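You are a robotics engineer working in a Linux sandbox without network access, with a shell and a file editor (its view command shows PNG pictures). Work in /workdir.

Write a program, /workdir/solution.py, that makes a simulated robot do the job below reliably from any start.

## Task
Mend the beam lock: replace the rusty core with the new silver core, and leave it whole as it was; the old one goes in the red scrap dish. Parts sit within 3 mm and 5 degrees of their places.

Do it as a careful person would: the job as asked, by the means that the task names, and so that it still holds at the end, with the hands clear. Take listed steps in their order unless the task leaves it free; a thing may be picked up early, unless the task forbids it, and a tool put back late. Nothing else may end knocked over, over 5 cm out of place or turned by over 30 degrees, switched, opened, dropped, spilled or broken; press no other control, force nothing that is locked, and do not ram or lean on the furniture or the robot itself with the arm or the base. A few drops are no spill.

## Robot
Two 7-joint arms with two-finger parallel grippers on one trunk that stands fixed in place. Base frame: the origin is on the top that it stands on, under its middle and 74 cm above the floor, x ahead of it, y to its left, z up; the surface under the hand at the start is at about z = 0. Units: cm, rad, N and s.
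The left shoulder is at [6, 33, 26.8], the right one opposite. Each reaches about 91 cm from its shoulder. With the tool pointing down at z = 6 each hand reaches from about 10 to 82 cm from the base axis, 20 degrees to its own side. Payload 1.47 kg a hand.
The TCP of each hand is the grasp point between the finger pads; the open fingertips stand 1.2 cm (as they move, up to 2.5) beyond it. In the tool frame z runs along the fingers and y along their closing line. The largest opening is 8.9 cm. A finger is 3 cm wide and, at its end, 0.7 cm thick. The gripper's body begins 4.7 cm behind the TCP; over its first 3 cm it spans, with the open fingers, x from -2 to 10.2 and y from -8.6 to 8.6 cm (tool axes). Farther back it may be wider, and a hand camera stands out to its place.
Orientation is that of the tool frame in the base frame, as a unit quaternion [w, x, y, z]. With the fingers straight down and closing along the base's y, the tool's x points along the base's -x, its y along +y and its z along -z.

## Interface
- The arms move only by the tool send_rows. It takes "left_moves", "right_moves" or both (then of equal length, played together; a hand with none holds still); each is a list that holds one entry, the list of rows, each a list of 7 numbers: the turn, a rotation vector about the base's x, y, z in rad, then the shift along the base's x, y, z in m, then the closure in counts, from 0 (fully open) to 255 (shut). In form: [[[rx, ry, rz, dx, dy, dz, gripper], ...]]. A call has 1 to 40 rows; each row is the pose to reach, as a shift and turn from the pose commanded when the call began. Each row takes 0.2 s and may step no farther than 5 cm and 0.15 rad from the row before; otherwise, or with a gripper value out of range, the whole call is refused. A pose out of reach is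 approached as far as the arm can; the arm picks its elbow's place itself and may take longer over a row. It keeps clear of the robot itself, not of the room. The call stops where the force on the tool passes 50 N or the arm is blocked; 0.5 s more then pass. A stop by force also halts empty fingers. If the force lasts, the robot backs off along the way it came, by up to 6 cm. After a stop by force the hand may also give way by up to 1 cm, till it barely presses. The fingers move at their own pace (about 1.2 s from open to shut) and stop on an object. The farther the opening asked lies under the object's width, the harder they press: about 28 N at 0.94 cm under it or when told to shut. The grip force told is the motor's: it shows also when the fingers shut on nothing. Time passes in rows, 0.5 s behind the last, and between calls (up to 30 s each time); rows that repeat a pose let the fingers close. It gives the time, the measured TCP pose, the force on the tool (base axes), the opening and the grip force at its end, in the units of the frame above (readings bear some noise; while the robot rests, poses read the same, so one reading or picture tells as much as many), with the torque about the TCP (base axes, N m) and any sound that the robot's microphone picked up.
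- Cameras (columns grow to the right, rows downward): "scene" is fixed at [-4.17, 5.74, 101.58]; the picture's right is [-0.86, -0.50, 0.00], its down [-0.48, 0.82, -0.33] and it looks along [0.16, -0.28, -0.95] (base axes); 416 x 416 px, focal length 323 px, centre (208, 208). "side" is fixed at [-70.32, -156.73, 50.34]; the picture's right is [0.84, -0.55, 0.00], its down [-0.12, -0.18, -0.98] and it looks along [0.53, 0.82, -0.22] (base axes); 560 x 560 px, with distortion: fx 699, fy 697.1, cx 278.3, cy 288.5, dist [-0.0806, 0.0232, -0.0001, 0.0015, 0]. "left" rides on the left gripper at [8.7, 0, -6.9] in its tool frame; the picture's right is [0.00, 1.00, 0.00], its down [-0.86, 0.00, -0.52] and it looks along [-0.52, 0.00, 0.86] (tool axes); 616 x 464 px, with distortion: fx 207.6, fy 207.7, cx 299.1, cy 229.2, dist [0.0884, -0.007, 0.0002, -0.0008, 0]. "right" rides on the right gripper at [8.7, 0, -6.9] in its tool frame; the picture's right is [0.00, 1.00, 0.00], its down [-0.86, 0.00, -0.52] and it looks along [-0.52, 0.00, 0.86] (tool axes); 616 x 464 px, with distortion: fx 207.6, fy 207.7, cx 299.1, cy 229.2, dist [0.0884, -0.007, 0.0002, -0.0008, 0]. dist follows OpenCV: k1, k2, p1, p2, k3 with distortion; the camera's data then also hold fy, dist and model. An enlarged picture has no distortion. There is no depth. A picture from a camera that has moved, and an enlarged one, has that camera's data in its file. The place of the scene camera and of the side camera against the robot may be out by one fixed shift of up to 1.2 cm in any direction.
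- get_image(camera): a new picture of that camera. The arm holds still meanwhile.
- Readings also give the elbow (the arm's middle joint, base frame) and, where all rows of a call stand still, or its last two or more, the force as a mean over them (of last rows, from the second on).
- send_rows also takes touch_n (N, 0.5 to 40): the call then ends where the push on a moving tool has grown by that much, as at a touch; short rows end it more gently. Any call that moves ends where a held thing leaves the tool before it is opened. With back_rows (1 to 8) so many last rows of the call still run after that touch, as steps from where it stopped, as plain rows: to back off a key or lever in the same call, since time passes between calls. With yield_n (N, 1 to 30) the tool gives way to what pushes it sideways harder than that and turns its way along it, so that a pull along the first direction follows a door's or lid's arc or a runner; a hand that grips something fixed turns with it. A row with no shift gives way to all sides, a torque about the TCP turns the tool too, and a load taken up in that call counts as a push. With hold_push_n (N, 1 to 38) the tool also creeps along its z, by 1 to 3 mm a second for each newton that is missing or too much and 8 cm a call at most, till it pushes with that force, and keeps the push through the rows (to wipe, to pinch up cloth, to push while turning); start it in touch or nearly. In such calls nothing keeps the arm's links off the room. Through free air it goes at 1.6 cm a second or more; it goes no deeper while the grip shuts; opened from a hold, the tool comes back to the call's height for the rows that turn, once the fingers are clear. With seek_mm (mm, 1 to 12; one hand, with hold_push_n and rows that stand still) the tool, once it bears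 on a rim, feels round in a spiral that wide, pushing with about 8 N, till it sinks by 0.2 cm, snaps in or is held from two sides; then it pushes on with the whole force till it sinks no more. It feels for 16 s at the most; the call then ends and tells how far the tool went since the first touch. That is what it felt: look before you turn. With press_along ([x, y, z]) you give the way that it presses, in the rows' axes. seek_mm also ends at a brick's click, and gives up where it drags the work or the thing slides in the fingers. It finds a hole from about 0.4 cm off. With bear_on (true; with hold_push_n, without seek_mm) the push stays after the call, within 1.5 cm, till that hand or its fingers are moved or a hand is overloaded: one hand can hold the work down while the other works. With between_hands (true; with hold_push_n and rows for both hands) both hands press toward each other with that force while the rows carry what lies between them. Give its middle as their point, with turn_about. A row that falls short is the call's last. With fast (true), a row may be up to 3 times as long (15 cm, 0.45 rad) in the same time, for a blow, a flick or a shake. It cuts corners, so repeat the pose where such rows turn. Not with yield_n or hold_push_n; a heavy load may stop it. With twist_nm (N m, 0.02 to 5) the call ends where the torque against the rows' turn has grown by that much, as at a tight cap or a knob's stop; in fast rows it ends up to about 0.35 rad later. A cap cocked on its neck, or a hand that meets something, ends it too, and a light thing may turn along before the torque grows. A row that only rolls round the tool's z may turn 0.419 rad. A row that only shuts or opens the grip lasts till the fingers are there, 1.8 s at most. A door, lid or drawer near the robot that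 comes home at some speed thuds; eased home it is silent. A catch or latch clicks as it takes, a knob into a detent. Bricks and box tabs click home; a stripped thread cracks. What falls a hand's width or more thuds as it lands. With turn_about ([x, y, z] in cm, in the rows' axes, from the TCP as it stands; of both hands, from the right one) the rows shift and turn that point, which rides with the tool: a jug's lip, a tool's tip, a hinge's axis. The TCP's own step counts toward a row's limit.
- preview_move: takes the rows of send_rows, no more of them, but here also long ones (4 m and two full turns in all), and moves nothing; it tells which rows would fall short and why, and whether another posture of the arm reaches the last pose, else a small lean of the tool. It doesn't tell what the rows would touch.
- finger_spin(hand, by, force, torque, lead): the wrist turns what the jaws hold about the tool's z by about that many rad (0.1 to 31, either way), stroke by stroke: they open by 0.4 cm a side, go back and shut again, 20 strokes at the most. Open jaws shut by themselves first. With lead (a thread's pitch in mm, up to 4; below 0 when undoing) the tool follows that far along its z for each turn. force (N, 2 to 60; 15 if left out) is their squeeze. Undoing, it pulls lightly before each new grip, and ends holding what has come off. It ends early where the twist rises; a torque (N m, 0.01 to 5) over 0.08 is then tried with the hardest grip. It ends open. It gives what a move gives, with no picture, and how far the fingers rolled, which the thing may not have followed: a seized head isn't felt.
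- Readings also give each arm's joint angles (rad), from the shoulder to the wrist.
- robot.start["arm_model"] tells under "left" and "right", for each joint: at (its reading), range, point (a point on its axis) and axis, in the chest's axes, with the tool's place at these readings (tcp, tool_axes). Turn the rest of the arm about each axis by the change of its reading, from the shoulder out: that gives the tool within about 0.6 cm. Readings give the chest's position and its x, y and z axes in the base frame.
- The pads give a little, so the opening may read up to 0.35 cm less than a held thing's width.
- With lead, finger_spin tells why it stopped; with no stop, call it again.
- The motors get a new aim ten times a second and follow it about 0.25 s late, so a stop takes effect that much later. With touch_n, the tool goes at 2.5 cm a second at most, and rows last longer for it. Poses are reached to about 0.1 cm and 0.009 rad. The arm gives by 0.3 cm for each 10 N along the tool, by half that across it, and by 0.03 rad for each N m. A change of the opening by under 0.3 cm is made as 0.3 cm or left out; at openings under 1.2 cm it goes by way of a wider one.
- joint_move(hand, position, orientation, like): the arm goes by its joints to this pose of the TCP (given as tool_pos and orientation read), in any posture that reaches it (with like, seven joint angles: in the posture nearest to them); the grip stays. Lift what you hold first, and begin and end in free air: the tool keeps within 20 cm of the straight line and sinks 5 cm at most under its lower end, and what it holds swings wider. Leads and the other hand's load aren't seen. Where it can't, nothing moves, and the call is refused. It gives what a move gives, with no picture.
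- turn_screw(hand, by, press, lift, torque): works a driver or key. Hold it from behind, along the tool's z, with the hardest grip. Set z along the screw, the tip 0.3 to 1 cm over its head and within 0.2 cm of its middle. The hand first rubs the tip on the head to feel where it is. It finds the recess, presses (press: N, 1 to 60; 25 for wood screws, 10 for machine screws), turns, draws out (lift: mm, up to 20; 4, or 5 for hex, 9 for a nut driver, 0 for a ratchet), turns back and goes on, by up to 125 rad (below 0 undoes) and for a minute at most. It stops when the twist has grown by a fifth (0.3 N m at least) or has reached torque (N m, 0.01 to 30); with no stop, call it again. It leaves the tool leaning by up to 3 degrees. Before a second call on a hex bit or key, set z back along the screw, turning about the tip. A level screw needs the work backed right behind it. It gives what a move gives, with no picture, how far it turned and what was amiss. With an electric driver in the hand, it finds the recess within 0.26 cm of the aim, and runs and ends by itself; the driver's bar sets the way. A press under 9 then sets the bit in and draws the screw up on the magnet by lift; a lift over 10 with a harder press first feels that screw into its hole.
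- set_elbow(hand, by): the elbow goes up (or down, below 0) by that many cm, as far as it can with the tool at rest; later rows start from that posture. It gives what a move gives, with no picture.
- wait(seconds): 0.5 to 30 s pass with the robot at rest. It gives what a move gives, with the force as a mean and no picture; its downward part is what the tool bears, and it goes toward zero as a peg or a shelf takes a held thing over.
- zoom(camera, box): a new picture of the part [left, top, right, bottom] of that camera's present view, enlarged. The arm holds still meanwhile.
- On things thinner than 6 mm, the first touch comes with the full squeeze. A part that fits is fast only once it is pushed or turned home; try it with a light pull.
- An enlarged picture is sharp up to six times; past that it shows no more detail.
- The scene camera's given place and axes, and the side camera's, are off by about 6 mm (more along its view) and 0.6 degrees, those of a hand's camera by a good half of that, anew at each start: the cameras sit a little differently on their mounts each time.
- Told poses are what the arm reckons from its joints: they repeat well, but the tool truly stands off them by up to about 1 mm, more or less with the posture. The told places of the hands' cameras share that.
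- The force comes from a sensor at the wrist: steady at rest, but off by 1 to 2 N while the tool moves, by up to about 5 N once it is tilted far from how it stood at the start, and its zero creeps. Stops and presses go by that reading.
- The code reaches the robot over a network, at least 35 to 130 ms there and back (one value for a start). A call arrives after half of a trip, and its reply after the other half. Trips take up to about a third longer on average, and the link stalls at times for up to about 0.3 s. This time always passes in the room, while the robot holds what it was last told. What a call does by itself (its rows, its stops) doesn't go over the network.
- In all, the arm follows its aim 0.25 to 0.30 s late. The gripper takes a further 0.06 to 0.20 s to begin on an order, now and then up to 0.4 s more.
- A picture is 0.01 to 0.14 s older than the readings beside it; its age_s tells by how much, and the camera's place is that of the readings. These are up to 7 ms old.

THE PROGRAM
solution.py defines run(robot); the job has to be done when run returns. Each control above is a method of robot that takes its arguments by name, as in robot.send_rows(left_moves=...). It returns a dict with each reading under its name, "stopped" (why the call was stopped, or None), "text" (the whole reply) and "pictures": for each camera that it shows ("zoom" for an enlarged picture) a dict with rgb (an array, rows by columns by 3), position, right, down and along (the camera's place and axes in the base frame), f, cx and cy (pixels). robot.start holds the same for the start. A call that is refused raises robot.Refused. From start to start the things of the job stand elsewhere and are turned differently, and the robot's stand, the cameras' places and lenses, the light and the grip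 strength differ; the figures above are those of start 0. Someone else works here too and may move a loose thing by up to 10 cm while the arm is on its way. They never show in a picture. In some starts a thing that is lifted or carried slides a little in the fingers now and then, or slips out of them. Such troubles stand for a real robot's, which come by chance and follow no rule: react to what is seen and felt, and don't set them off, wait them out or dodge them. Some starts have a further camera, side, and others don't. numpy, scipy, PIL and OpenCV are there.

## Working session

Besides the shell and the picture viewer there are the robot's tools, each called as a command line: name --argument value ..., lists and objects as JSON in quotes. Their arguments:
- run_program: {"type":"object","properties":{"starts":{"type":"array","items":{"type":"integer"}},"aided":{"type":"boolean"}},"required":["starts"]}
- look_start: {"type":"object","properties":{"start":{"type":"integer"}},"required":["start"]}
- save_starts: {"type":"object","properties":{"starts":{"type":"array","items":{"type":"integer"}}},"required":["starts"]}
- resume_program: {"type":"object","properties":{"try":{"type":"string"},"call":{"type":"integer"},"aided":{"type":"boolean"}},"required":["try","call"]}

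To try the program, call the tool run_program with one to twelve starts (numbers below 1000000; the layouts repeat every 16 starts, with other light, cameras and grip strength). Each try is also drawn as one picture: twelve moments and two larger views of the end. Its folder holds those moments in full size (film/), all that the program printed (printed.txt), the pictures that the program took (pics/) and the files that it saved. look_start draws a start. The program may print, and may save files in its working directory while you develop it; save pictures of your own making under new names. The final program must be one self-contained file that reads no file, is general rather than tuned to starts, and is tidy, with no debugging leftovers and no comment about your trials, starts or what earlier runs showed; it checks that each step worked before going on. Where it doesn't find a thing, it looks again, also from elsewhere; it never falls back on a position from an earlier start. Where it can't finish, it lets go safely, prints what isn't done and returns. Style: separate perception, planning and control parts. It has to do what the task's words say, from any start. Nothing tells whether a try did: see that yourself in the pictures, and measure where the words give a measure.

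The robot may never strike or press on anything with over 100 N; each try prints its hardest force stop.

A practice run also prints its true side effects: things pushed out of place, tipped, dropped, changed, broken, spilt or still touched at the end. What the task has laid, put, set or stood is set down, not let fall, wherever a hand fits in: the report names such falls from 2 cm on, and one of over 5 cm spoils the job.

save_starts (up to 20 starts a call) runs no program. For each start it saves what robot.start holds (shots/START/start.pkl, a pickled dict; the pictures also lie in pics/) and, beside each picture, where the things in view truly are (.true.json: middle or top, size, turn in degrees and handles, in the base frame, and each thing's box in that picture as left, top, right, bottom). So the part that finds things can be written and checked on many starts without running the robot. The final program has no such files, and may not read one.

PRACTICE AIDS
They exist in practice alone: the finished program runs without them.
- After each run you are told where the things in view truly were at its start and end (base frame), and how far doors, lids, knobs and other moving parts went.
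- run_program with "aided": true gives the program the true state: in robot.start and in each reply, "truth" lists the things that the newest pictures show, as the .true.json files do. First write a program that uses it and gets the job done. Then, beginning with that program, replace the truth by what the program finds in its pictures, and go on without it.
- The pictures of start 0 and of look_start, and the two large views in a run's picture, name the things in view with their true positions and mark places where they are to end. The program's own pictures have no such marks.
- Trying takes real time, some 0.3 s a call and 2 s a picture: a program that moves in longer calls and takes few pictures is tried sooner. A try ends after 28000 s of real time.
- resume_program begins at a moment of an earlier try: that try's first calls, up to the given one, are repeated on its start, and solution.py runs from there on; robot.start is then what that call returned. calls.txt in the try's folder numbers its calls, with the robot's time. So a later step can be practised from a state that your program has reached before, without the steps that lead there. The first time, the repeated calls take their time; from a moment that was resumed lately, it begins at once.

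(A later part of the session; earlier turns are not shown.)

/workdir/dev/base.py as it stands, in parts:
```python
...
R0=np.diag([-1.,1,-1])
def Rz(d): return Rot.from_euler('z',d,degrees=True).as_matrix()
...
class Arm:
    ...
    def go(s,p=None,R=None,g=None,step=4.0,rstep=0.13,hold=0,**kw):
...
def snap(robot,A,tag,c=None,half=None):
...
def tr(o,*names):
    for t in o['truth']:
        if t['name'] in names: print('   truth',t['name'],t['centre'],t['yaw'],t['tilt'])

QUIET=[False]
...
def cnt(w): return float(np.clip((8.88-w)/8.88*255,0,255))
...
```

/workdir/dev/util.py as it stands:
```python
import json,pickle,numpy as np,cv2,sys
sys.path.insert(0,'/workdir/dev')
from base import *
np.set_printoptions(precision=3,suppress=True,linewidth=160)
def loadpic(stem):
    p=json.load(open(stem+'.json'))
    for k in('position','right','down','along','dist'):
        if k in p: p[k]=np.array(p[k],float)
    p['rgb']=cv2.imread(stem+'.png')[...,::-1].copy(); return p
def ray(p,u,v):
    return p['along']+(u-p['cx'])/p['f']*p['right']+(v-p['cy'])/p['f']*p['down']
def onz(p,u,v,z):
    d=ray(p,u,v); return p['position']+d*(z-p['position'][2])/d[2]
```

```bash
cd /workdir; ls; ls dev runs; cat dev/base.py; cat dev/edge.py
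```

```text
dev
pics
runs
shots
solution.py
start0
dev:
base.py
cal1.py
cal2.py
cal3.py
delta0L.npy
e1.py
e2.py
e3.py
e4.py
e5.py
e6.py
edge.py
fix5.py
kin0.py
log5.pkl
m.png
m2.png
mont.py
scenes0.png
scenes1.png
showlog.py
tab.py
util.py

runs:
002_start0
003_start0
004_start0
005_start0
006_start0
007_start0
import numpy as np, cv2, pickle
from scipy.spatial.transform import Rotation as Rot
def q2R(q): return Rot.from_quat([q[1],q[2],q[3],q[0]]).as_matrix()
def R2q(R):
    q=Rot.from_matrix(R).as_quat(); return [float(q[3]),float(q[0]),float(q[1]),float(q[2])]
R0=np.diag([-1.,1,-1])
def Rz(d): return Rot.from_euler('z',d,degrees=True).as_matrix()
def Ry(d): return Rot.from_euler('y',d,degrees=True).as_matrix()
def Rx(d): return Rot.from_euler('x',d,degrees=True).as_matrix()
class Arm:
    def __init__(s,robot,side):
        s.r=robot; s.side=side; s.last=robot.start
        s.p=np.array(s.last[side+'_tool_pos'],float); s.R=q2R(s.last[side+'_orientation']); s.g=0
    def rows(s,p,R,g,step=4.0,rstep=0.13,hold=0):
        d=np.array(p,float)-s.p; rv=Rot.from_matrix(R@s.R.T).as_rotvec()
        n=max(1,int(np.ceil(max(np.linalg.norm(d)/step,np.linalg.norm(rv)/rstep))))
        rows=[[*(rv*k/n),*(d*k/n/100),g] for k in range(1,n+1)]
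        rows+= [rows[-1]]*hold
        return [[float(x) for x in r] for r in rows]
    def go(s,p=None,R=None,g=None,step=4.0,rstep=0.13,hold=0,**kw):
        p=s.p if p is None else np.array(p,float); R=s.R if R is None else R; g=s.g if g is None else g
        rows=s.rows(p,R,g,step,rstep,hold)
        o=s.r.send_rows(**{s.side+'_moves':[rows]},**kw)
        s.last=o; s.g=g
        if o['stopped']:
            s.p=np.array(o[s.side+'_tool_pos'],float); s.R=q2R(o[s.side+'_orientation'])
        else: s.p=p; s.R=R
        if not QUIET[0]: report(o,s.side,p)
        return o
    def zoom(s,c,half):
        pic=s.r.get_image(camera=s.side)['pictures'][s.side]
        u,v=project(pic,c)
        return s.r.zoom(camera=s.side,box=[int(u-half),int(v-half*0.75),int(u+half),int(v+half*0.75)])
def project(pic,P):
    d=np.asarray(P,float)-pic['position']
    z=d@pic['along']; x=d@pic['right']/z; y=d@pic['down']/z
    if 'dist' in pic:
        k1,k2,p1,p2,k3=pic['dist']; r2=x*x+y*y; k=1+k1*r2+k2*r2*r2+k3*r2**3
        x,y=x*k+2*p1*x*y+p2*(r2+2*x*x),y*k+p1*(r2+2*y*y)+2*p2*x*y
    return np.stack([pic['f']*x+pic['cx'],pic.get('fy',pic['f'])*y+pic['cy']],-1)
def truth(o,name):
    for t in o['truth']:
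        if t['name']==name: return t
LOG=[]
def snap(robot,A,tag,c=None,half=None):
    o=robot.get_image(camera=A.side)
    rec=dict(tag=tag,side=A.side,last={k:v for k,v in A.last.items() if k not in ('text','pictures')},o={k:v for k,v in o.items() if k not in('text',)})
    if c is not None:
        u,v=project(o['pictures'][A.side],c)
        z=robot.zoom(camera=A.side,box=[int(u-half),int(v-half*0.753),int(u+half),int(v+half*0.753)])
        rec['zoom']=z['pictures']['zoom']
    LOG.append(rec); pickle.dump(LOG,open('log.pkl','wb'))
    return o
def settle(A,p,R,n=2):
    for i in range(n):
        o=A.last
        A.p=np.array(o[A.side+'_tool_pos'],float); A.R=q2R(o[A.side+'_orientation'])
        A.go(p,R,hold=1)
def tr(o,*names):
    for t in o['truth']:
        if t['name'] in names: print('   truth',t['name'],t['centre'],t['yaw'],t['tilt'])

QUIET=[False]
STD={'stopped','text','t','truth','pictures','chest position','chest axes'}
def report(o,side,p=None):
    extra={k:v for k,v in o.items() if k not in STD and not k.startswith('left') and not k.startswith('right')}
    extra.update({k:v for k,v in o.items() if k.startswith(side) and k[len(side):] not in('_tool_pos','_orientation','_force','_moment','_grip_width','_grip_force','_joint angles','_elbow') and 'allow a turn' not in k})
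    st=o['stopped']
    if st: st=st.replace('the force on the tool changed by as much as was asked','TOUCH').split('; the commanded pose')[0]
    print(side[0],None if p is None else np.round(p,2),'->',o[side+'_tool_pos'],'F',o[side+'_force'],'w',o[side+'_grip_width'],o[side+'_grip_force'],st or '',extra or '','t',o['t'])
def cnt(w): return float(np.clip((8.88-w)/8.88*255,0,255))
def fine(A,p,R=None):
    R=A.R if R is None else R
    q=QUIET[0]; QUIET[0]=True
    A.go(p,R,hold=1)
    for i in range(4):
        e=np.array(p)-A.last[A.side+'_tool_pos']
        if np.abs(e[:2]).max()<0.025: break
        A.go(A.p+e*0.6,R,hold=1)
    QUIET[0]=q; report(A.last,A.side,p)
def still(A,n=2,**kw):
    o=A.r.send_rows(**{A.side+'_moves':[[[0,0,0,0,0,0,A.g]]*n]},**kw)
    A.last=o; A.p=np.array(o[A.side+'_tool_pos'],float); report(o,A.side); return o
Z=np.array([0,0,1.])
import sys; sys.path.insert(0,'/workdir/dev')
from util import *
from scipy.optimize import least_squares
_a=np.radians(31.16); MOUNT=np.array([[0,1,0],[-np.cos(_a),0,-np.sin(_a)],[-np.sin(_a),0,np.cos(_a)]]).T
class View:
    def __init__(s,r,delta=np.zeros(6)):
        pic=r['zoom']; s.pic=pic; s.img=pic['rgb'].astype(np.float32)
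        s.R0=Rot.from_matrix(np.array([pic['right'],pic['down'],pic['along']]).T).as_matrix(); s.Rt=s.R0@MOUNT.T
        s.pt=np.array(r['last'][r['side']+'_tool_pos']); s.w=r['last'][r['side']+'_grip_width']
        s.p0=s.pt+s.Rt@[8.67,0,-6.9]
        s.set(delta)
    def set(s,d):
        s.R=s.R0@Rot.from_rotvec(d[3:]).as_matrix(); s.p=s.p0+s.R0@d[:3]
    def proj(s,P):
        c=(P-s.p)@s.R
        return c[...,:2]/c[...,2:]*s.pic['f']+[s.pic['cx'],s.pic['cy']]-0.5*PIXOFF
PIXOFF=0
def rrect(cx,cy,a,b,r,z,step=0.15,corners=True):
    P=[];O=[]
    for k in range(4):
        n=np.array([np.cos(k*np.pi/2),np.sin(k*np.pi/2)]); t=np.array([-n[1],n[0]])
        h,l=(a,b) if k%2==0 else (b,a)
        N=NN[(round(step,3),k%2)] if False else 12
        for s in np.linspace(-1,1,N): P.append(n*h+t*s*(l-r)); O.append(n)
        if corners:
            c=n*(h-r)+t*(l-r)
            for an in(0.4,0.785,1.17):
                m=n*np.cos(an)+t*np.sin(an); P.append(c+r*m); O.append(m)
    P=np.array(P)+[cx,cy]; O=np.array(O)
    P=np.c_[P,np.full(len(P),z)]; O=np.c_[O,np.zeros(len(O))]
    return P,O,np.cross([0,0,1],O)
def circ(cx,cy,r,z,n=24):
    a=np.arange(n)*2*np.pi/n; O=np.c_[np.cos(a),np.sin(a),0*a]
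    return O*r+[cx,cy,z],O,np.cross([0,0,1],O)
def line(a,b,o,n=12):
    a=np.array(a,float);b=np.array(b,float)
    P=a+np.linspace(0,1,n)[:,None]*(b-a); T=np.tile((b-a)/np.linalg.norm(b-a),(n,1))
    return P,np.tile(np.array(o,float),(n,1)),T
def cat(*L): return tuple(np.vstack([l[i] for l in L]) for i in range(3))
def search(v,P,O,T,reach,chan=None,sigma=None):
    u=v.proj(P); t=v.proj(P+1e-3*T)-u; t/=np.linalg.norm(t,axis=1)[:,None]
    n=np.c_[t[:,1],-t[:,0]]; n*=np.sign(((v.proj(P+1e-3*O)-u)*n).sum(1))[:,None]
    s=np.arange(-reach-2,reach+2.01,0.5); w=np.array([-2,-1,0,1,2])
    g=u[:,None,None,:]+s[None,:,None,None]*n[:,None,None,:]+w[None,None,:,None]*t[:,None,None,:]
    g=g.reshape(len(u),-1,2).astype(np.float32)
    im=cv2.GaussianBlur(v.img,(0,0),0.8)
    pr=cv2.remap(im,g[...,0],g[...,1],cv2.INTER_LINEAR,borderMode=cv2.BORDER_REPLICATE).reshape(len(u),len(s),5,3).mean(2)
    d=pr[:,2:]-pr[:,:-2]; s=s[1:-1]
    m=np.linalg.norm(d,axis=2) if chan is None else d@np.array(chan,float)
    pk=(m[:,1:-1]>=m[:,:-2])&(m[:,1:-1]>m[:,2:])
    sc=np.where(pk,m[:,1:-1]*np.exp(-0.5*(s[1:-1]/(sigma or reach))**2),-1)
    k=sc.argmax(1)+1; i=np.arange(len(u))
    a,b,c=m[i,k-1],m[i,k],m[i,k+1]
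    off=s[k]+0.5*0.5*(a-c)/np.minimum(a-2*b+c,-1e-6)
    H,W=v.img.shape[:2]
    ok=(sc.max(1)>2.5)&(u[:,0]>4)&(u[:,0]<W-4)&(u[:,1]>4)&(u[:,1]<H-4)
    return u+off[:,None]*n,n,ok
def draw(v,P,q=None,ok=None,scale=2):
    im=cv2.resize(v.pic['rgb'],None,fx=scale,fy=scale,interpolation=cv2.INTER_CUBIC)
    for x in v.proj(P): cv2.circle(im,(int(round((x[0]+.5)*scale-.5)),int(round((x[1]+.5)*scale-.5))),1,(255,0,0),-1)
    if q is not None:
        for x in q[ok]: cv2.circle(im,(int(round((x[0]+.5)*scale-.5)),int(round((x[1]+.5)*scale-.5))),1,(0,255,0),-1)
    return im[::-1,::-1]
def tile(ims,cols,out='/workdir/dev/m.png'):
    h=max(i.shape[0] for i in ims);w=max(i.shape[1] for i in ims)
    W=np.zeros((h*((len(ims)+cols-1)//cols),w*cols,3),np.uint8)
    for j,i in enumerate(ims): W[h*(j//cols):h*(j//cols)+i.shape[0],w*(j%cols):w*(j%cols)+i.shape[1]]=i
    cv2.imwrite(out,W[...,::-1])
def tip(w): return 1.235-4.2039+np.sqrt(5.5**2-(w/2-0.8935)**2)
```

```bash
cd /workdir; cat dev/util.py dev/cal3.py dev/cal2.py dev/showlog.py dev/mont.py dev/e6.py; cat shots/0/pics/000_left.true.json | head -80
```

```text
import json,pickle,numpy as np,cv2,sys
sys.path.insert(0,'/workdir/dev')
from base import *
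np.set_printoptions(precision=3,suppress=True,linewidth=160)
def loadpic(stem):
    p=json.load(open(stem+'.json'))
    for k in('position','right','down','along','dist'):
        if k in p: p[k]=np.array(p[k],float)
    p['rgb']=cv2.imread(stem+'.png')[...,::-1].copy(); return p
def ray(p,u,v):
    return p['along']+(u-p['cx'])/p['f']*p['right']+(v-p['cy'])/p['f']*p['down']
def onz(p,u,v,z):
    d=ray(p,u,v); return p['position']+d*(z-p['position'][2])/d[2]
from edge import *
L=pickle.load(open('/workdir/dev/log5.pkl','rb'))
delta=np.load('/workdir/dev/delta0L.npy')
x0=dict(e=0,pf=-1.5,pz=-0.1,b=1.6,tz=0,th=0.7,y0=0,rx=0,ry=0,rz=0,pn=1.5)
names=list(x0)
def fing(d,w):
    t=tip(w); Ls=[]
    for s in(-1,1):
        yi=s*(w/2+d['e'])+d['y0']; yo=s*(w/2+d['th'])+d['y0']
        Ls+=[line([d['pf'],yi,t-2.7],[d['pf'],yi,t-0.5],[0,-s,0],16),
             line([-1.1,yi,t+d['pz']],[1.1,yi,t+d['pz']],[0,-s,0],16),
             line([d['b'],yo,t-0.9],[d['b'],yo,t-0.25],[0,s,0],8),
             line([d['b']-0.05,yo-s*0.12,t+d['tz']-.05],[d['b']-0.05,yo-s*0.38,t+d['tz']-.05],[0,0,1],6)]
    P,O,T=cat(*Ls); R=Rot.from_rotvec([d['rx'],d['ry'],d['rz']]).as_matrix()
    return P@R.T,O@R.T,T@R.T
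def world(M,r):
    v=r.setdefault('v',None) or View(r); r['v']=v; R=v.Rt; p=v.pt
    return M[0]@R.T+p,M[1]@R.T,M[2]@R.T
S=[r for r in L if r['tag'][0]=='f' and r['side']=='left']
V=[View(r,delta) for r in S]
x=np.array([x0[n] for n in names],float)
W=lambda r:r['last'][r['side']+'_grip_width']
for it,reach in enumerate([20,14,10,6,4,3]):
    obs=[search(v,*world(fing(dict(zip(names,x)),W(r)),r),reach,[.6,.6,.6]) for v,r in zip(V,S)]
    def res(x):
        d=dict(zip(names,x))
        return np.concatenate([((v.proj(world(fing(d,W(r)),r)[0])-q)*n).sum(1)[ok] for v,r,(q,n,ok) in zip(V,S,obs)]+[[d['rx']*100,d['ry']*100,d['rz']*100,d['pn']-1.5]])
    s=least_squares(res,x,loss='cauchy',f_scale=max(0.4,reach/5)); x=s.x
    print(reach,np.median(abs(s.fun)))
d=dict(zip(names,x))
print({n:round(float(a),4) for n,a in zip(names,x)},[W(r) for r in S])
tile([draw(v,world(fing(d,W(r)),r)[0],o[0],o[2],1) for v,r,o in zip(V,S,obs)],3)
for v,r,(q,n,ok) in zip(V,S,obs):
    e=((v.proj(world(fing(d,W(r)),r)[0])-q)*n).sum(1); e[~ok]=np.nan
    k=0;out=[]
    for m in [16,16,8,6]*2:
        out.append((e[k],e[k+m-1])); k+=m
    print(np.round(out,1).tolist())
from edge import *
L=pickle.load(open('/workdir/dev/log5.pkl','rb'))
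x0=dict(dx=0.196,dy=0.158,dz=0.077,rx=-0.004,ry=0.006,rz=0.007,sx=19.2,sy=6.7,sz=0,syaw=-100,zc=2.1,zb=0.87,bx=6.48,by=5.48,
 lx=23.3,ly=-23.7,lz=8.5,lyaw=-94,pa=1.7,pb=4.2,pr=0.6,hr=0.9,ex=0.75,ey=-3.0,er=0.4)
names=list(x0)
def stand(d):
    P,O,T=cat(rrect(3.4,-2,1.6,1.2,0.4,2.3,corners=False),rrect(3.4,3,1,1,0.4,2.3,corners=False),rrect(-3.2,-2,1.6,1.6,0.4,d['zc'],corners=False),rrect(0,0,d['bx'],d['by'],1,d['zb'],corners=False))
    R=Rz(d['syaw']); return P@R.T+[d['sx'],d['sy'],d['sz']],O@R.T,T@R.T
def plate(d):
    P,O,T=cat(rrect(0,0,d['pa'],d['pb'],d['pr'],0),circ(0,0,d['hr'],0),circ(d['ex'],d['ey'],d['er'],0),circ(-d['ex'],d['ey'],d['er'],0))
    O[60:]*=-1
    R=Rz(d['lyaw']); return P@R.T+[d['lx'],d['ly'],d['lz']],O@R.T,T@R.T
V=[(View(r),stand if r['tag'][0]=='s' else plate) for r in L if r['tag'][0] in 'sl']
x=np.array([x0[n] for n in names],float)
for it,reach in enumerate([10,10,6,4,3,2.5]):
    obs=[]
    for v,m in V:
        M=m(dict(zip(names,x)))
        v.set(x[:6]); q,n,ok=search(v,*M,reach,None if m is stand else [-.6,-.6,-.6])
        far=((M[0]-v.p)*M[1]).sum(1)>1.0
        if m is stand: ok[144:]&=far[144:]
        obs.append((q,n,ok))
    def res(x):
        d=dict(zip(names,x)); Ps={stand:stand(d)[0],plate:plate(d)[0]}; r=[]
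        for (v,m),(q,n,ok) in zip(V,obs):
            v.set(x[:6]); r.append(((v.proj(Ps[m])-q)*n).sum(1)[ok])
        r.append([(d['pb']-4.19)*1000])
        return np.concatenate(r)
    s=least_squares(res,x,loss='cauchy',f_scale=max(0.4,reach/5),x_scale='jac'); x=s.x
    print(reach,np.median(abs(s.fun)))
d=dict(zip(names,x))
print({n:round(float(a),4) for n,a in zip(names,x)}, np.degrees(x[3:6]))
for v,m in V: v.set(x[:6])
tile([draw(V[i][0],plate(d)[0],obs[i][0],obs[i][2],1.5) for i in (9,10,11,13)],2)
np.save('/workdir/dev/delta0L.npy',x[:6])
import sys,pickle,numpy as np,cv2
def show(path,sel,cols=3,out='dev/m.png',full=False,rot=True,scale=1):
    L=pickle.load(open(path,'rb'))
    ims=[]
    for i in sel if sel else range(len(L)):
        r=L[i]; 
        im=(r['zoom'] if 'zoom' in r and not full else r['o']['pictures'][r['side']])['rgb']
        im=np.ascontiguousarray(im[::-1,::-1] if rot else im)
        c=np.zeros((464,616,3),np.uint8); h,w=min(464,im.shape[0]),min(616,im.shape[1]); c[:h,:w]=im[:h,:w]
        cv2.putText(c,f"{i} {r['tag']}",(5,20),0,0.6,(255,255,0),2); ims.append(c)
    while len(ims)%cols: ims.append(np.zeros_like(ims[0]))
    W=np.vstack([np.hstack(ims[k:k+cols]) for k in range(0,len(ims),cols)])
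    if scale!=1: W=cv2.resize(W,None,fx=scale,fy=scale,interpolation=cv2.INTER_AREA)
    cv2.imwrite(out,W[...,::-1])
if __name__=='__main__':
    show(sys.argv[1],[int(a) for a in sys.argv[2:]])
import sys
from PIL import Image
def mont(out,files,cols,rot=0,scale=1):
    ims=[Image.open(f).convert('RGB').rotate(rot,expand=True) for f in files]
    if scale!=1: ims=[i.resize((int(i.width*scale),int(i.height*scale)),Image.LANCZOS) for i in ims]
    w=max(i.width for i in ims);h=max(i.height for i in ims)
    W=Image.new('RGB',(w*cols,h*((len(ims)+cols-1)//cols)))
    for j,i in enumerate(ims): W.paste(i,(w*(j%cols),h*(j//cols)))
    W.save(out)
if __name__=='__main__':
    mont(sys.argv[1],sys.argv[5:],int(sys.argv[2]),int(sys.argv[3]),float(sys.argv[4]))
def run(robot):
    L=Arm(robot,'left'); L.g=255
    L.last=robot.wait(seconds=0.5)
    lock=np.array([23.3,-23.69,0]); Rl=Rz(-93.5); st=np.array([19.17,6.63,0]); Rs=Rz(-100.1)
    RK=Rz(180)@Rl@R0; RS=Rz(180)@Rs@R0
    L.go(lock+Z*16,RK)
    for off,yaw in(([0,0,0],0),([0.1,0,0],0),([0,0.15,0],0),([-0.2,0,0],0),([0,0,0],6),([0,0,0],3)):
        print('--- core',off,yaw)
        fine(L,lock+off+Z*13.0,Rz(yaw)@RK)
        o=L.go(L.p-Z*3,step=0.2,touch_n=5)
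        o=snap(robot,L,'in',lock+Z*8.5,50); tr(o,'rusty core')
        L.go(L.p+Z*3,step=0.5)
    fine(L,lock+Z*13.0,RK)
    o=L.go(L.p-Z*3,step=0.2,touch_n=5)
    o=still(L,8,hold_push_n=20); print(o['text'])
    o=snap(robot,L,'in',lock+Z*8.5,50); tr(o,'rusty core')
    L.go(L.p+Z*0.3,step=0.1,hold=2)
    L.go(L.p-Z*0.3,step=0.1)
    L.go(g=cnt(2.8),hold=3); L.go(lock+Z*20)
    RP=Rz(90)@RK; b=np.array([30.96,8.03,0])
    L.go(b+Z*20,RP,g=cnt(5)); L.go(b+Z*6); fine(L,b+Z*2.6); L.go(g=255,hold=3); L.go(b+Z*20); L.go(lock+Z*20)
    for off,yaw in(([0,0,0],0),([0.1,0,0],0),([0,0.15,0],0),([-0.2,0,0],0),([0,0,0],2.5),([0,0,0],0)):
        print('--- plate',off,yaw)
        fine(L,lock+off+Z*11.7,Rz(yaw)@RP)
        o=L.go(L.p-Z*2,step=0.2,touch_n=5)
        o=snap(robot,L,'in',lock+Z*8.5,100); tr(o,'retaining plate')
        L.go(L.p+Z*1.5,step=0.5)
    fine(L,lock+Z*11.7,RP)
    o=L.go(L.p-Z*2,step=0.2,touch_n=5)
    o=still(L,8,hold_push_n=20)
    o=snap(robot,L,'in',lock+Z*8.5,100); tr(o,'retaining plate')
    L.go(g=cnt(5),hold=3); L.go(lock+Z*20)
{"time_s": 0.0, "things": [{"name": "carrier beam", "centre": [23.3, -23.7, 4.2], "size": [39.6, 10.9, 8.4], "yaw": -94.0, "tilt": 0, "foot_top_z": [0.0, 8.4], "box": [-52, -34, 294, 95]}, {"name": "new silver core", "centre": [19.4, 15.7, 0.9], "size": [1.9, 1.9, 3.2], "yaw": 140.0, "tilt": 81, "foot_top_z": [-0.7, 2.4]}, {"name": "retaining plate", "centre": [23.3, -23.7, 8.1], "size": [3.4, 8.4, 0.8], "yaw": -94.0, "tilt": 0, "foot_top_z": [7.7, 8.5], "box": [34, -25, 108, 57]}, {"name": "ring pin", "centre": [26.1, -23.9, 8.5], "size": [2.2, 0.7, 4.7], "yaw": -94.0, "tilt": 0, "foot_top_z": [6.2, 10.9], "box": [44, 23, 82, 39]}, {"name": "blue key", "centre": [23.3, -23.7, 8.8], "size": [2.4, 0.6, 5.3], "yaw": -94.0, "tilt":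 0, "foot_top_z": [6.2, 11.4], "box": [9, -28, 66, -9]}, {"name": "rusty core", "centre": [23.3, -23.7, 6.9], "size": [1.9, 1.9, 3.2], "yaw": -94.0, "tilt": 0, "foot_top_z": [5.3, 8.5], "box": [48, -24, 70, 1]}, {"name": "scrap dish", "top": [15.0, -55.0, 0.4], "size": [12.4, 9.4], "yaw": -97.0}, {"name": "beam lock leaflet", "centre": [45.4, -29.0, 13.3], "size": [42.0, 19.3, 26.5], "yaw": -102.0, "tilt": 0, "foot_top_z": [0.0, 26.5], "box": [-44, 94, 280, 410]}, {"name": "core stand", "centre": [19.2, 6.6, 1.2], "size": [13.0, 11.0, 2.3], "yaw": -100.0, "tilt": 0, "foot_top_z": [0.0, 2.3], "box": [317, -14, 442, 54]}, {"name": "red scrap dish", "centre": [15.0, -55.0, 1.5], "size": [13.0, 10.0, 3.0], "yaw": -97.0, "tilt": 0, "foot_top_z": [0.0, 3.0]}]}
```

View /workdir/start0/pics/000_side.png

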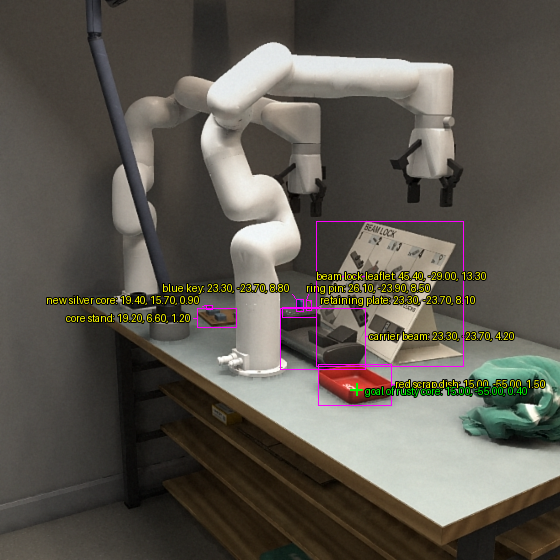

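```bash
cd /workdir; python dev/showlog.py runs/006_start0/log.pkl 0 5 10 15 18 20; cat dev/kin0.py; python - <<'E'
import pickle
s=pickle.load(open('shots/0/start.pkl','rb'))
print(s.keys())
import json
print(json.dumps(s['arm_model']))
print({k:(v if k!='rgb' else v.shape) for k,v in s['pictures']['left'].items()})
print({k:(v if k!='rgb' else v.shape) for k,v in s['pictures']['scene'].items()})
E
```

```text
import pickle,numpy as np
from scipy.spatial.transform import Rotation as Rot
np.set_printoptions(precision=3,suppress=True)
for i in (0,5):
  s=pickle.load(open(f'shots/{i}/start.pkl','rb'))
  for side in('left','right'):
    m=s['arm_model'][side]
    P=np.array(m['point']);A=np.array(m['axis']);A/=np.linalg.norm(A,axis=1)[:,None]
    R=np.eye(3);t=np.zeros(3)
    print(side)
    for k in range(7):
        print(k,R@P[k]+t,R@A[k])
        Rk=Rot.from_rotvec(-A[k]*m['at'][k]).as_matrix()
        t=t+R@(P[k]-Rk@P[k]); R=R@Rk
    print(R@m['tcp']+t); print(R@np.array(m['tool_axes']).T)
dict_keys(['stopped', 'text', 't', 'left_tool_pos', 'left_orientation', 'left_force', 'left_moment', 'left_grip_width', 'left_grip_force', 'left_joint angles', 'left_elbow', 'right_tool_pos', 'right_orientation', 'right_force', 'right_moment', 'right_grip_width', 'right_grip_force', 'right_joint angles', 'right_elbow', 'chest position', 'chest axes', 'pictures', 'arm_model'])
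{"left": {"at": [0.63739, 0.04451, 0.20351, 1.78984, -0.00942, 1.30743, -2.29773], "range": [[-3.05433, 3.05433], [-2.02458, 2.05949], [-3.05433, 3.05433], [-0.05236, 3.15905], [-3.05433, 3.05433], [-1.65806, 3.10669], [-3.05433, 3.05433]], "point": [[6.0, 33.0, 0.0], [6.0, 33.0, 0.0], [7.05, 32.22, 29.27], [10.55, 28.31, 29.05], [33.94, 2.16, 27.64], [33.94, 2.16, 27.64], [39.0, -3.52, 17.94]], "axis": [[0.0, 0.0, -1.0], [0.5951, 0.8036, 0.0], [-0.0358, 0.0265, -0.999], [0.745, 0.667, -0.009], [-0.6424, 0.7211, 0.2597], [0.7467, 0.6652, 0.0002], [-0.0006, 0.0005, 1.0]], "slides": [false, false, false, false, false, false, false], "tcp": [39.01, -3.52, 2.96], "tool_axes": [[-1.0, -0.0007, -0.0006], [-0.0007, 1.0, -0.0005], [0.0006, -0.0005, -1.0]]}, "right": {"at": [-1.15995, -0.43284, 0.562, 1.99002, 0.2248, 1.52577, 2.49024], "range": [[-3.05433, 3.05433], [-2.02458, 2.05949], [-3.05433, 3.05433], [-0.05236, 3.15905], [-3.05433, 3.05433], [-1.65806, 3.10669], [-3.05433, 3.05433]], "point": [[6.0, -33.0, 0.0], [6.0, -33.0, 0.0], [1.09, -21.73, 26.6], [5.27, -24.31, 28.46], [33.81, -43.87, 34.46], [33.81, -43.87, 34.46], [39.84, -48.48, 24.76]], "axis": [[0.0, 0.0, 1.0], [0.9168, 0.3995, 0.0], [-0.1676, 0.3846, 0.9077], [0.5826, 0.7814, -0.2235], [0.7947, -0.6054, -0.0453], [0.606, 0.7955, -0.0008], [-0.0007, -0.0005, -1.0]], "slides": [false, false, false, false, false, false, false], "tcp": [39.83, -48.49, 9.78], "tool_axes": [[-1.0, -0.0003, 0.0007], [-0.0003, 1.0, -0.0005], [-0.0007, -0.0005, -1.0]]}}
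{'position': array([30.35, -3.44, 36.52]), 'right': array([-0.0011,  1.    , -0.0014]), 'down': array([0.8555, 0.0017, 0.5178]), 'along': array([ 5.178e-01, -5.000e-04, -8.555e-01]), 'f': 207.6, 'cx': 299.1, 'cy': 229.2, 'fy': 207.7, 'dist': array([ 0.0884, -0.007 ,  0.0002, -0.0008,  0.    ]), 'model': 'radial', 'age_s': 0.037, 'rgb': (464, 616, 3)}
{'position': array([ -4.17,   5.74, 101.58]), 'right': array([-0.8637, -0.504 ,  0.    ]), 'down': array([-0.4765,  0.8167, -0.3255]), 'along': array([ 0.1641, -0.2812, -0.9455]), 'f': 323.4, 'cx': 208.0, 'cy': 208.0, 'age_s': 0.033, 'rgb': (416, 416, 3)}
```

View /workdir/dev/m.png

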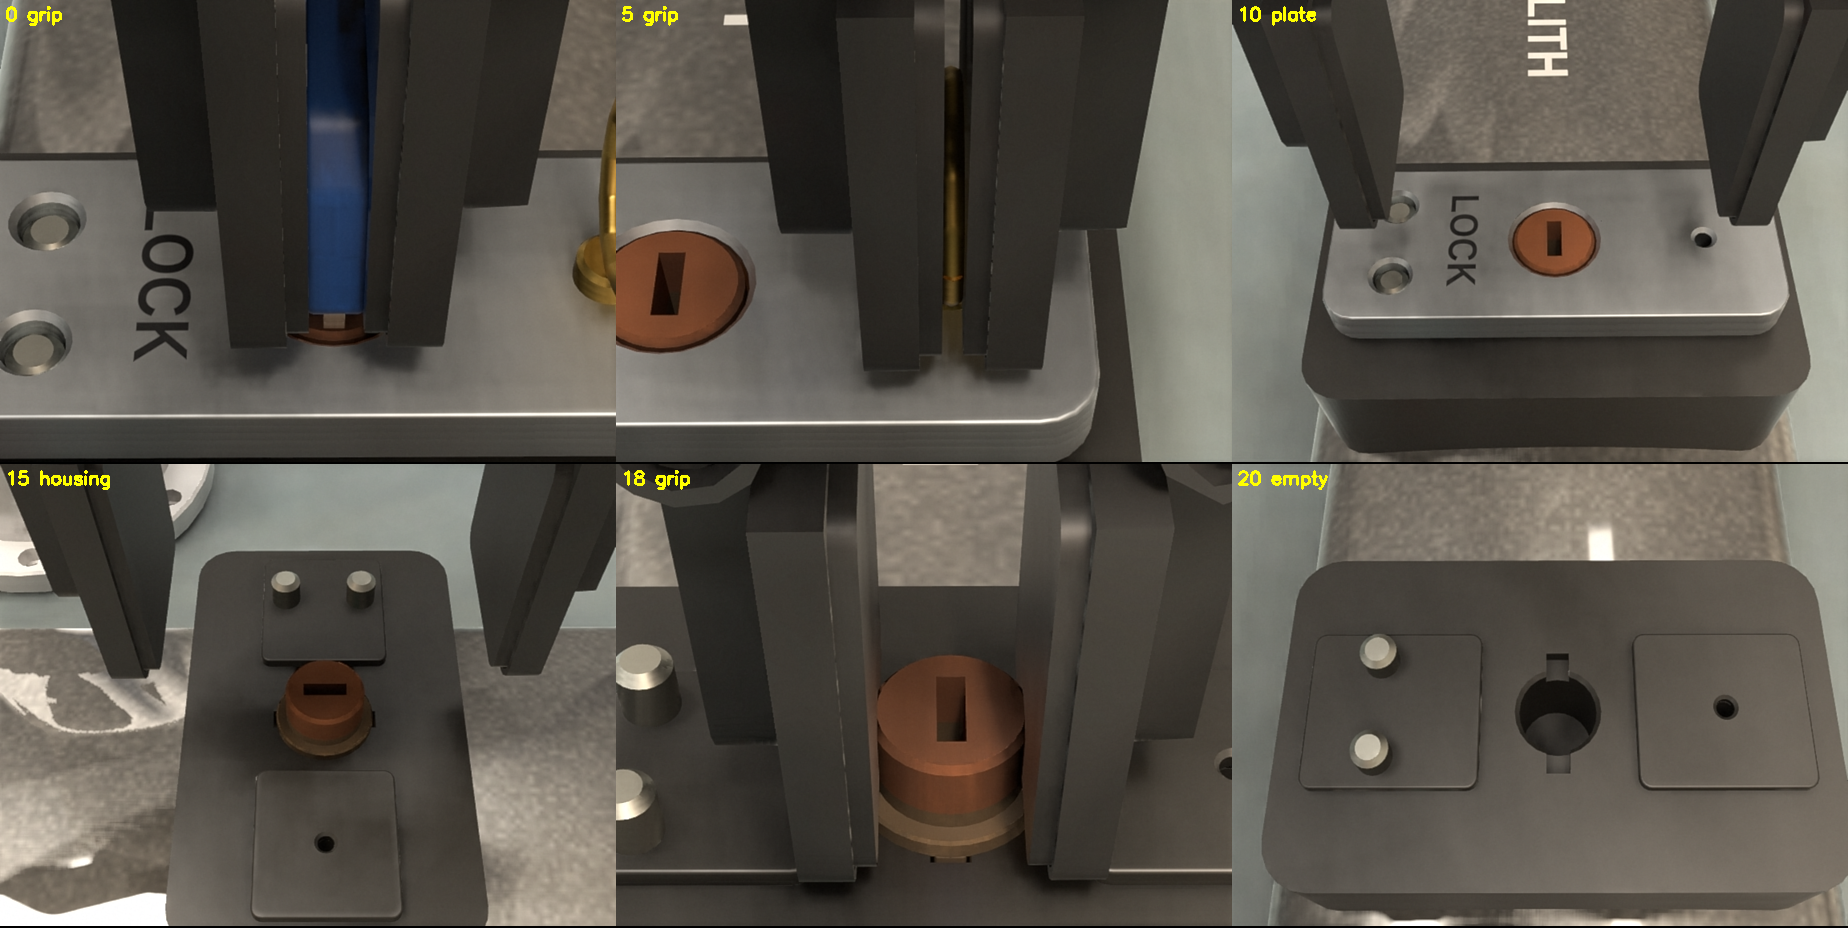

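```bash
cd /workdir; python - <<'E'
s=open('dev/base.py').read()
s=s.replace("""        if o['stopped']:
            s.p=""","""        if o['stopped'] or any('out of reach' in k for k in o):
            s.p=""")
s+='''
def ilc(A,p,R,up=1.2,n=3,tol=0.015):
    q=QUIET[0]; QUIET[0]=True; p=np.array(p,float); c=p.copy(); errs=[]
    for i in range(n):
        A.go(c+Z*up,R,hold=0); A.go(c,R,step=0.3,hold=0)
        e=p-A.last[A.side+'_tool_pos']; errs.append(np.round(e,2).tolist())
        if np.abs(e[:2]).max()<tol: break
        if i<n-1: c=c+e
    QUIET[0]=q; print('  ilc',errs)
'''
open('dev/base.py','w').write(s)
E
cat dev/e5.py; cat > dev/e7.py <<'E'
def run(robot):
    L=Arm(robot,'left'); Rr=Arm(robot,'right')
    Rr.go([25,-70,36])
    lock=np.array([23.3,-23.69,0]); Rl=Rz(-93.5)
    RK=Rz(180)@Rl@R0
    L.go([25,-5,25],RK,g=cnt(2.0)); L.go(lock+Z*17,RK)
    ilc(L,lock+Z*11.7,RK,up=3)
    L.go(g=255,hold=3); p0=np.array(L.last['left_tool_pos']); print('grasp',p0,L.p)
    o=L.go(L.p+Z*3,step=0.3); print(o['text'])
    for off,yaw in(([0,0],0),([0,0.08],0),([0,0.15],0),([0,-0.15],0),([0,0.25],0),([0.12,0],0),([-0.25,0],0),([0.4,0],0),([0,0],5),([0,0],10)):
        print('--- key',off,yaw)
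        tgt=p0+Rl@[off[0],off[1],0]
        ilc(L,tgt+Z*2.7,Rz(yaw)@RK)
        o=L.go(L.p-Z*1.9,step=0.15,touch_n=4)
        print('   rel',np.round(Rl.T@(o['left_tool_pos']-p0),2))
        o=snap(robot,L,'in',lock+Z*8.5,50); tr(o,'blue key')
        L.go([*L.p[:2],p0[2]+3],step=0.5)
    ilc(L,p0+Z*2.7,RK)
    o=L.go(L.p-Z*1.9,step=0.15,touch_n=4)
    for i in range(16):
        o=L.go(L.p-Z*0.12,step=0.15)
        if o['left_force'][2]>25: break
    print(o['text'])
    o=snap(robot,L,'in',lock+Z*8.5,50); tr(o,'blue key')
    L.go(p0)
    L.go(g=cnt(2),hold=3); L.go(lock+Z*20)
E
cat dev/base.py dev/e7.py > solution.py
```

```text
def cnt(w): return float(np.clip((8.88-w)/8.88*255,0,255))
def fine(A,p,R=None):
    R=A.R if R is None else R
    A.go(p,R,hold=1)
    for i in range(2):
        e=np.array(p)-A.last[A.side+'_tool_pos']
        if np.abs(e).max()<0.025: break
        A.go(A.p+e,R,hold=1)
def run(robot):
    A=Arm(robot,'right'); L=Arm(robot,'left')
    A.go([25,-70,36],Rz(-30)@R0)
    lock=np.array([23.3,-23.69,0]); Rl=Rz(-93.5); st=np.array([19.17,6.63,0]); Rs=Rz(-100.1)
    Z=np.array([0,0,1.])
    RK=Rz(180)@Rl@R0; RS=Rz(180)@Rs@R0
    L.go([28,-5,25],RK,g=cnt(2.0))
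    for name,a,b,zg in(('blue key',lock,st+Rs@[3.4,-2,0],11.7),('ring pin',lock+Rl@[0,2.8,0],st+Rs@[3.4,3,0],11.4)):
        print('-----',name)
        L.go(a+Z*20,RK,g=cnt(2.0)); fine(L,a+Z*15); fine(L,a+Z*zg)
        L.go(g=255,hold=3); o=snap(robot,L,'grip',a+Z*9,50); tr(o,name)
        for dz in(0.1,0.1,0.1,0.1,0.1,0.1,0.2,0.2,0.5,1,1.5):
            o=L.go(L.p+Z*dz,step=0.1,hold=1)
            if 'sound' in o['text'] or 'click' in o['text']: print(o['text'])
        o=snap(robot,L,'out',a+Z*12,50); tr(o,name)
        L.go(a+Z*20); L.go(b+Z*20,RS); fine(L,b+Z*(zg-6.15+2.3+0.8))
        o=snap(robot,L,'over',b+Z*3,50); tr(o,name)
        L.go(L.p-Z*3,step=0.2,touch_n=4)
        o=snap(robot,L,'in',b+Z*3,50); tr(o,name)
        L.go(g=cnt(2.0),hold=3); L.go(L.p+Z*4)
        o=snap(robot,L,'parked',b+Z*3,50); tr(o,name)
        L.go(b+Z*20)
    RP=Rz(90)@Rl@R0
    L.go(lock+Z*20,RK,g=cnt(5)); L.go(lock+Z*13,RK,hold=1); snap(robot,L,'plate',lock+Z*8.5,85)
    L.go(lock+Z*13,Rz(90)@RK,hold=1); snap(robot,L,'plate',lock+Z*8.5,85); RP=L.R
    fine(L,lock+Z*(7.8+2.47))
    L.go(g=255,hold=3); o=snap(robot,L,'grip',lock+Z*8.5,100); tr(o,'retaining plate')
    for dz in(0.1,0.1,0.1,0.1,0.1,0.1,0.2,0.2,0.5,1,1.5):
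        o=L.go(L.p+Z*dz,step=0.1,hold=1)
    o=snap(robot,L,'out',lock+Z*11,120); tr(o,'retaining plate')
    b=np.array([31,8,0])
    L.go(lock+Z*20); L.go(b+Z*20); L.go(b+Z*3.5); L.go(L.p-Z*3,step=0.2,touch_n=4)
    L.go(g=cnt(5),hold=3); L.go(L.p+Z*4,hold=1)
    o=snap(robot,L,'parked',b+Z*1,100); tr(o,'retaining plate')
    L.go(b+Z*20);L.go(lock+Z*20)
    for yaw in(90,45,0):
        L.go(lock+Z*13,Rz(yaw)@RK,hold=1); snap(robot,L,'housing',lock+Z*8,85)
    L.go(g=cnt(2.8),hold=3)
    fine(L,lock+Z*(7.8+2.54))
    L.go(g=255,hold=3); o=snap(robot,L,'grip',lock+Z*8.5,50); tr(o,'rusty core')
    for dz in(0.1,0.1,0.1,0.1,0.1,0.1,0.2,0.2,0.5,1,1.5):
        o=L.go(L.p+Z*dz,step=0.1,hold=1)
    o=snap(robot,L,'out',lock+Z*11,50); tr(o,'rusty core')
    for yaw in(0,45,90):
        L.go(lock+Z*16+Rz(yaw)@RK@[-4,0,0],Rz(yaw)@RK,hold=1); snap(robot,L,'empty',lock+Z*8,70); snap(robot,L,'bore',lock+Z*7.5,40)
```

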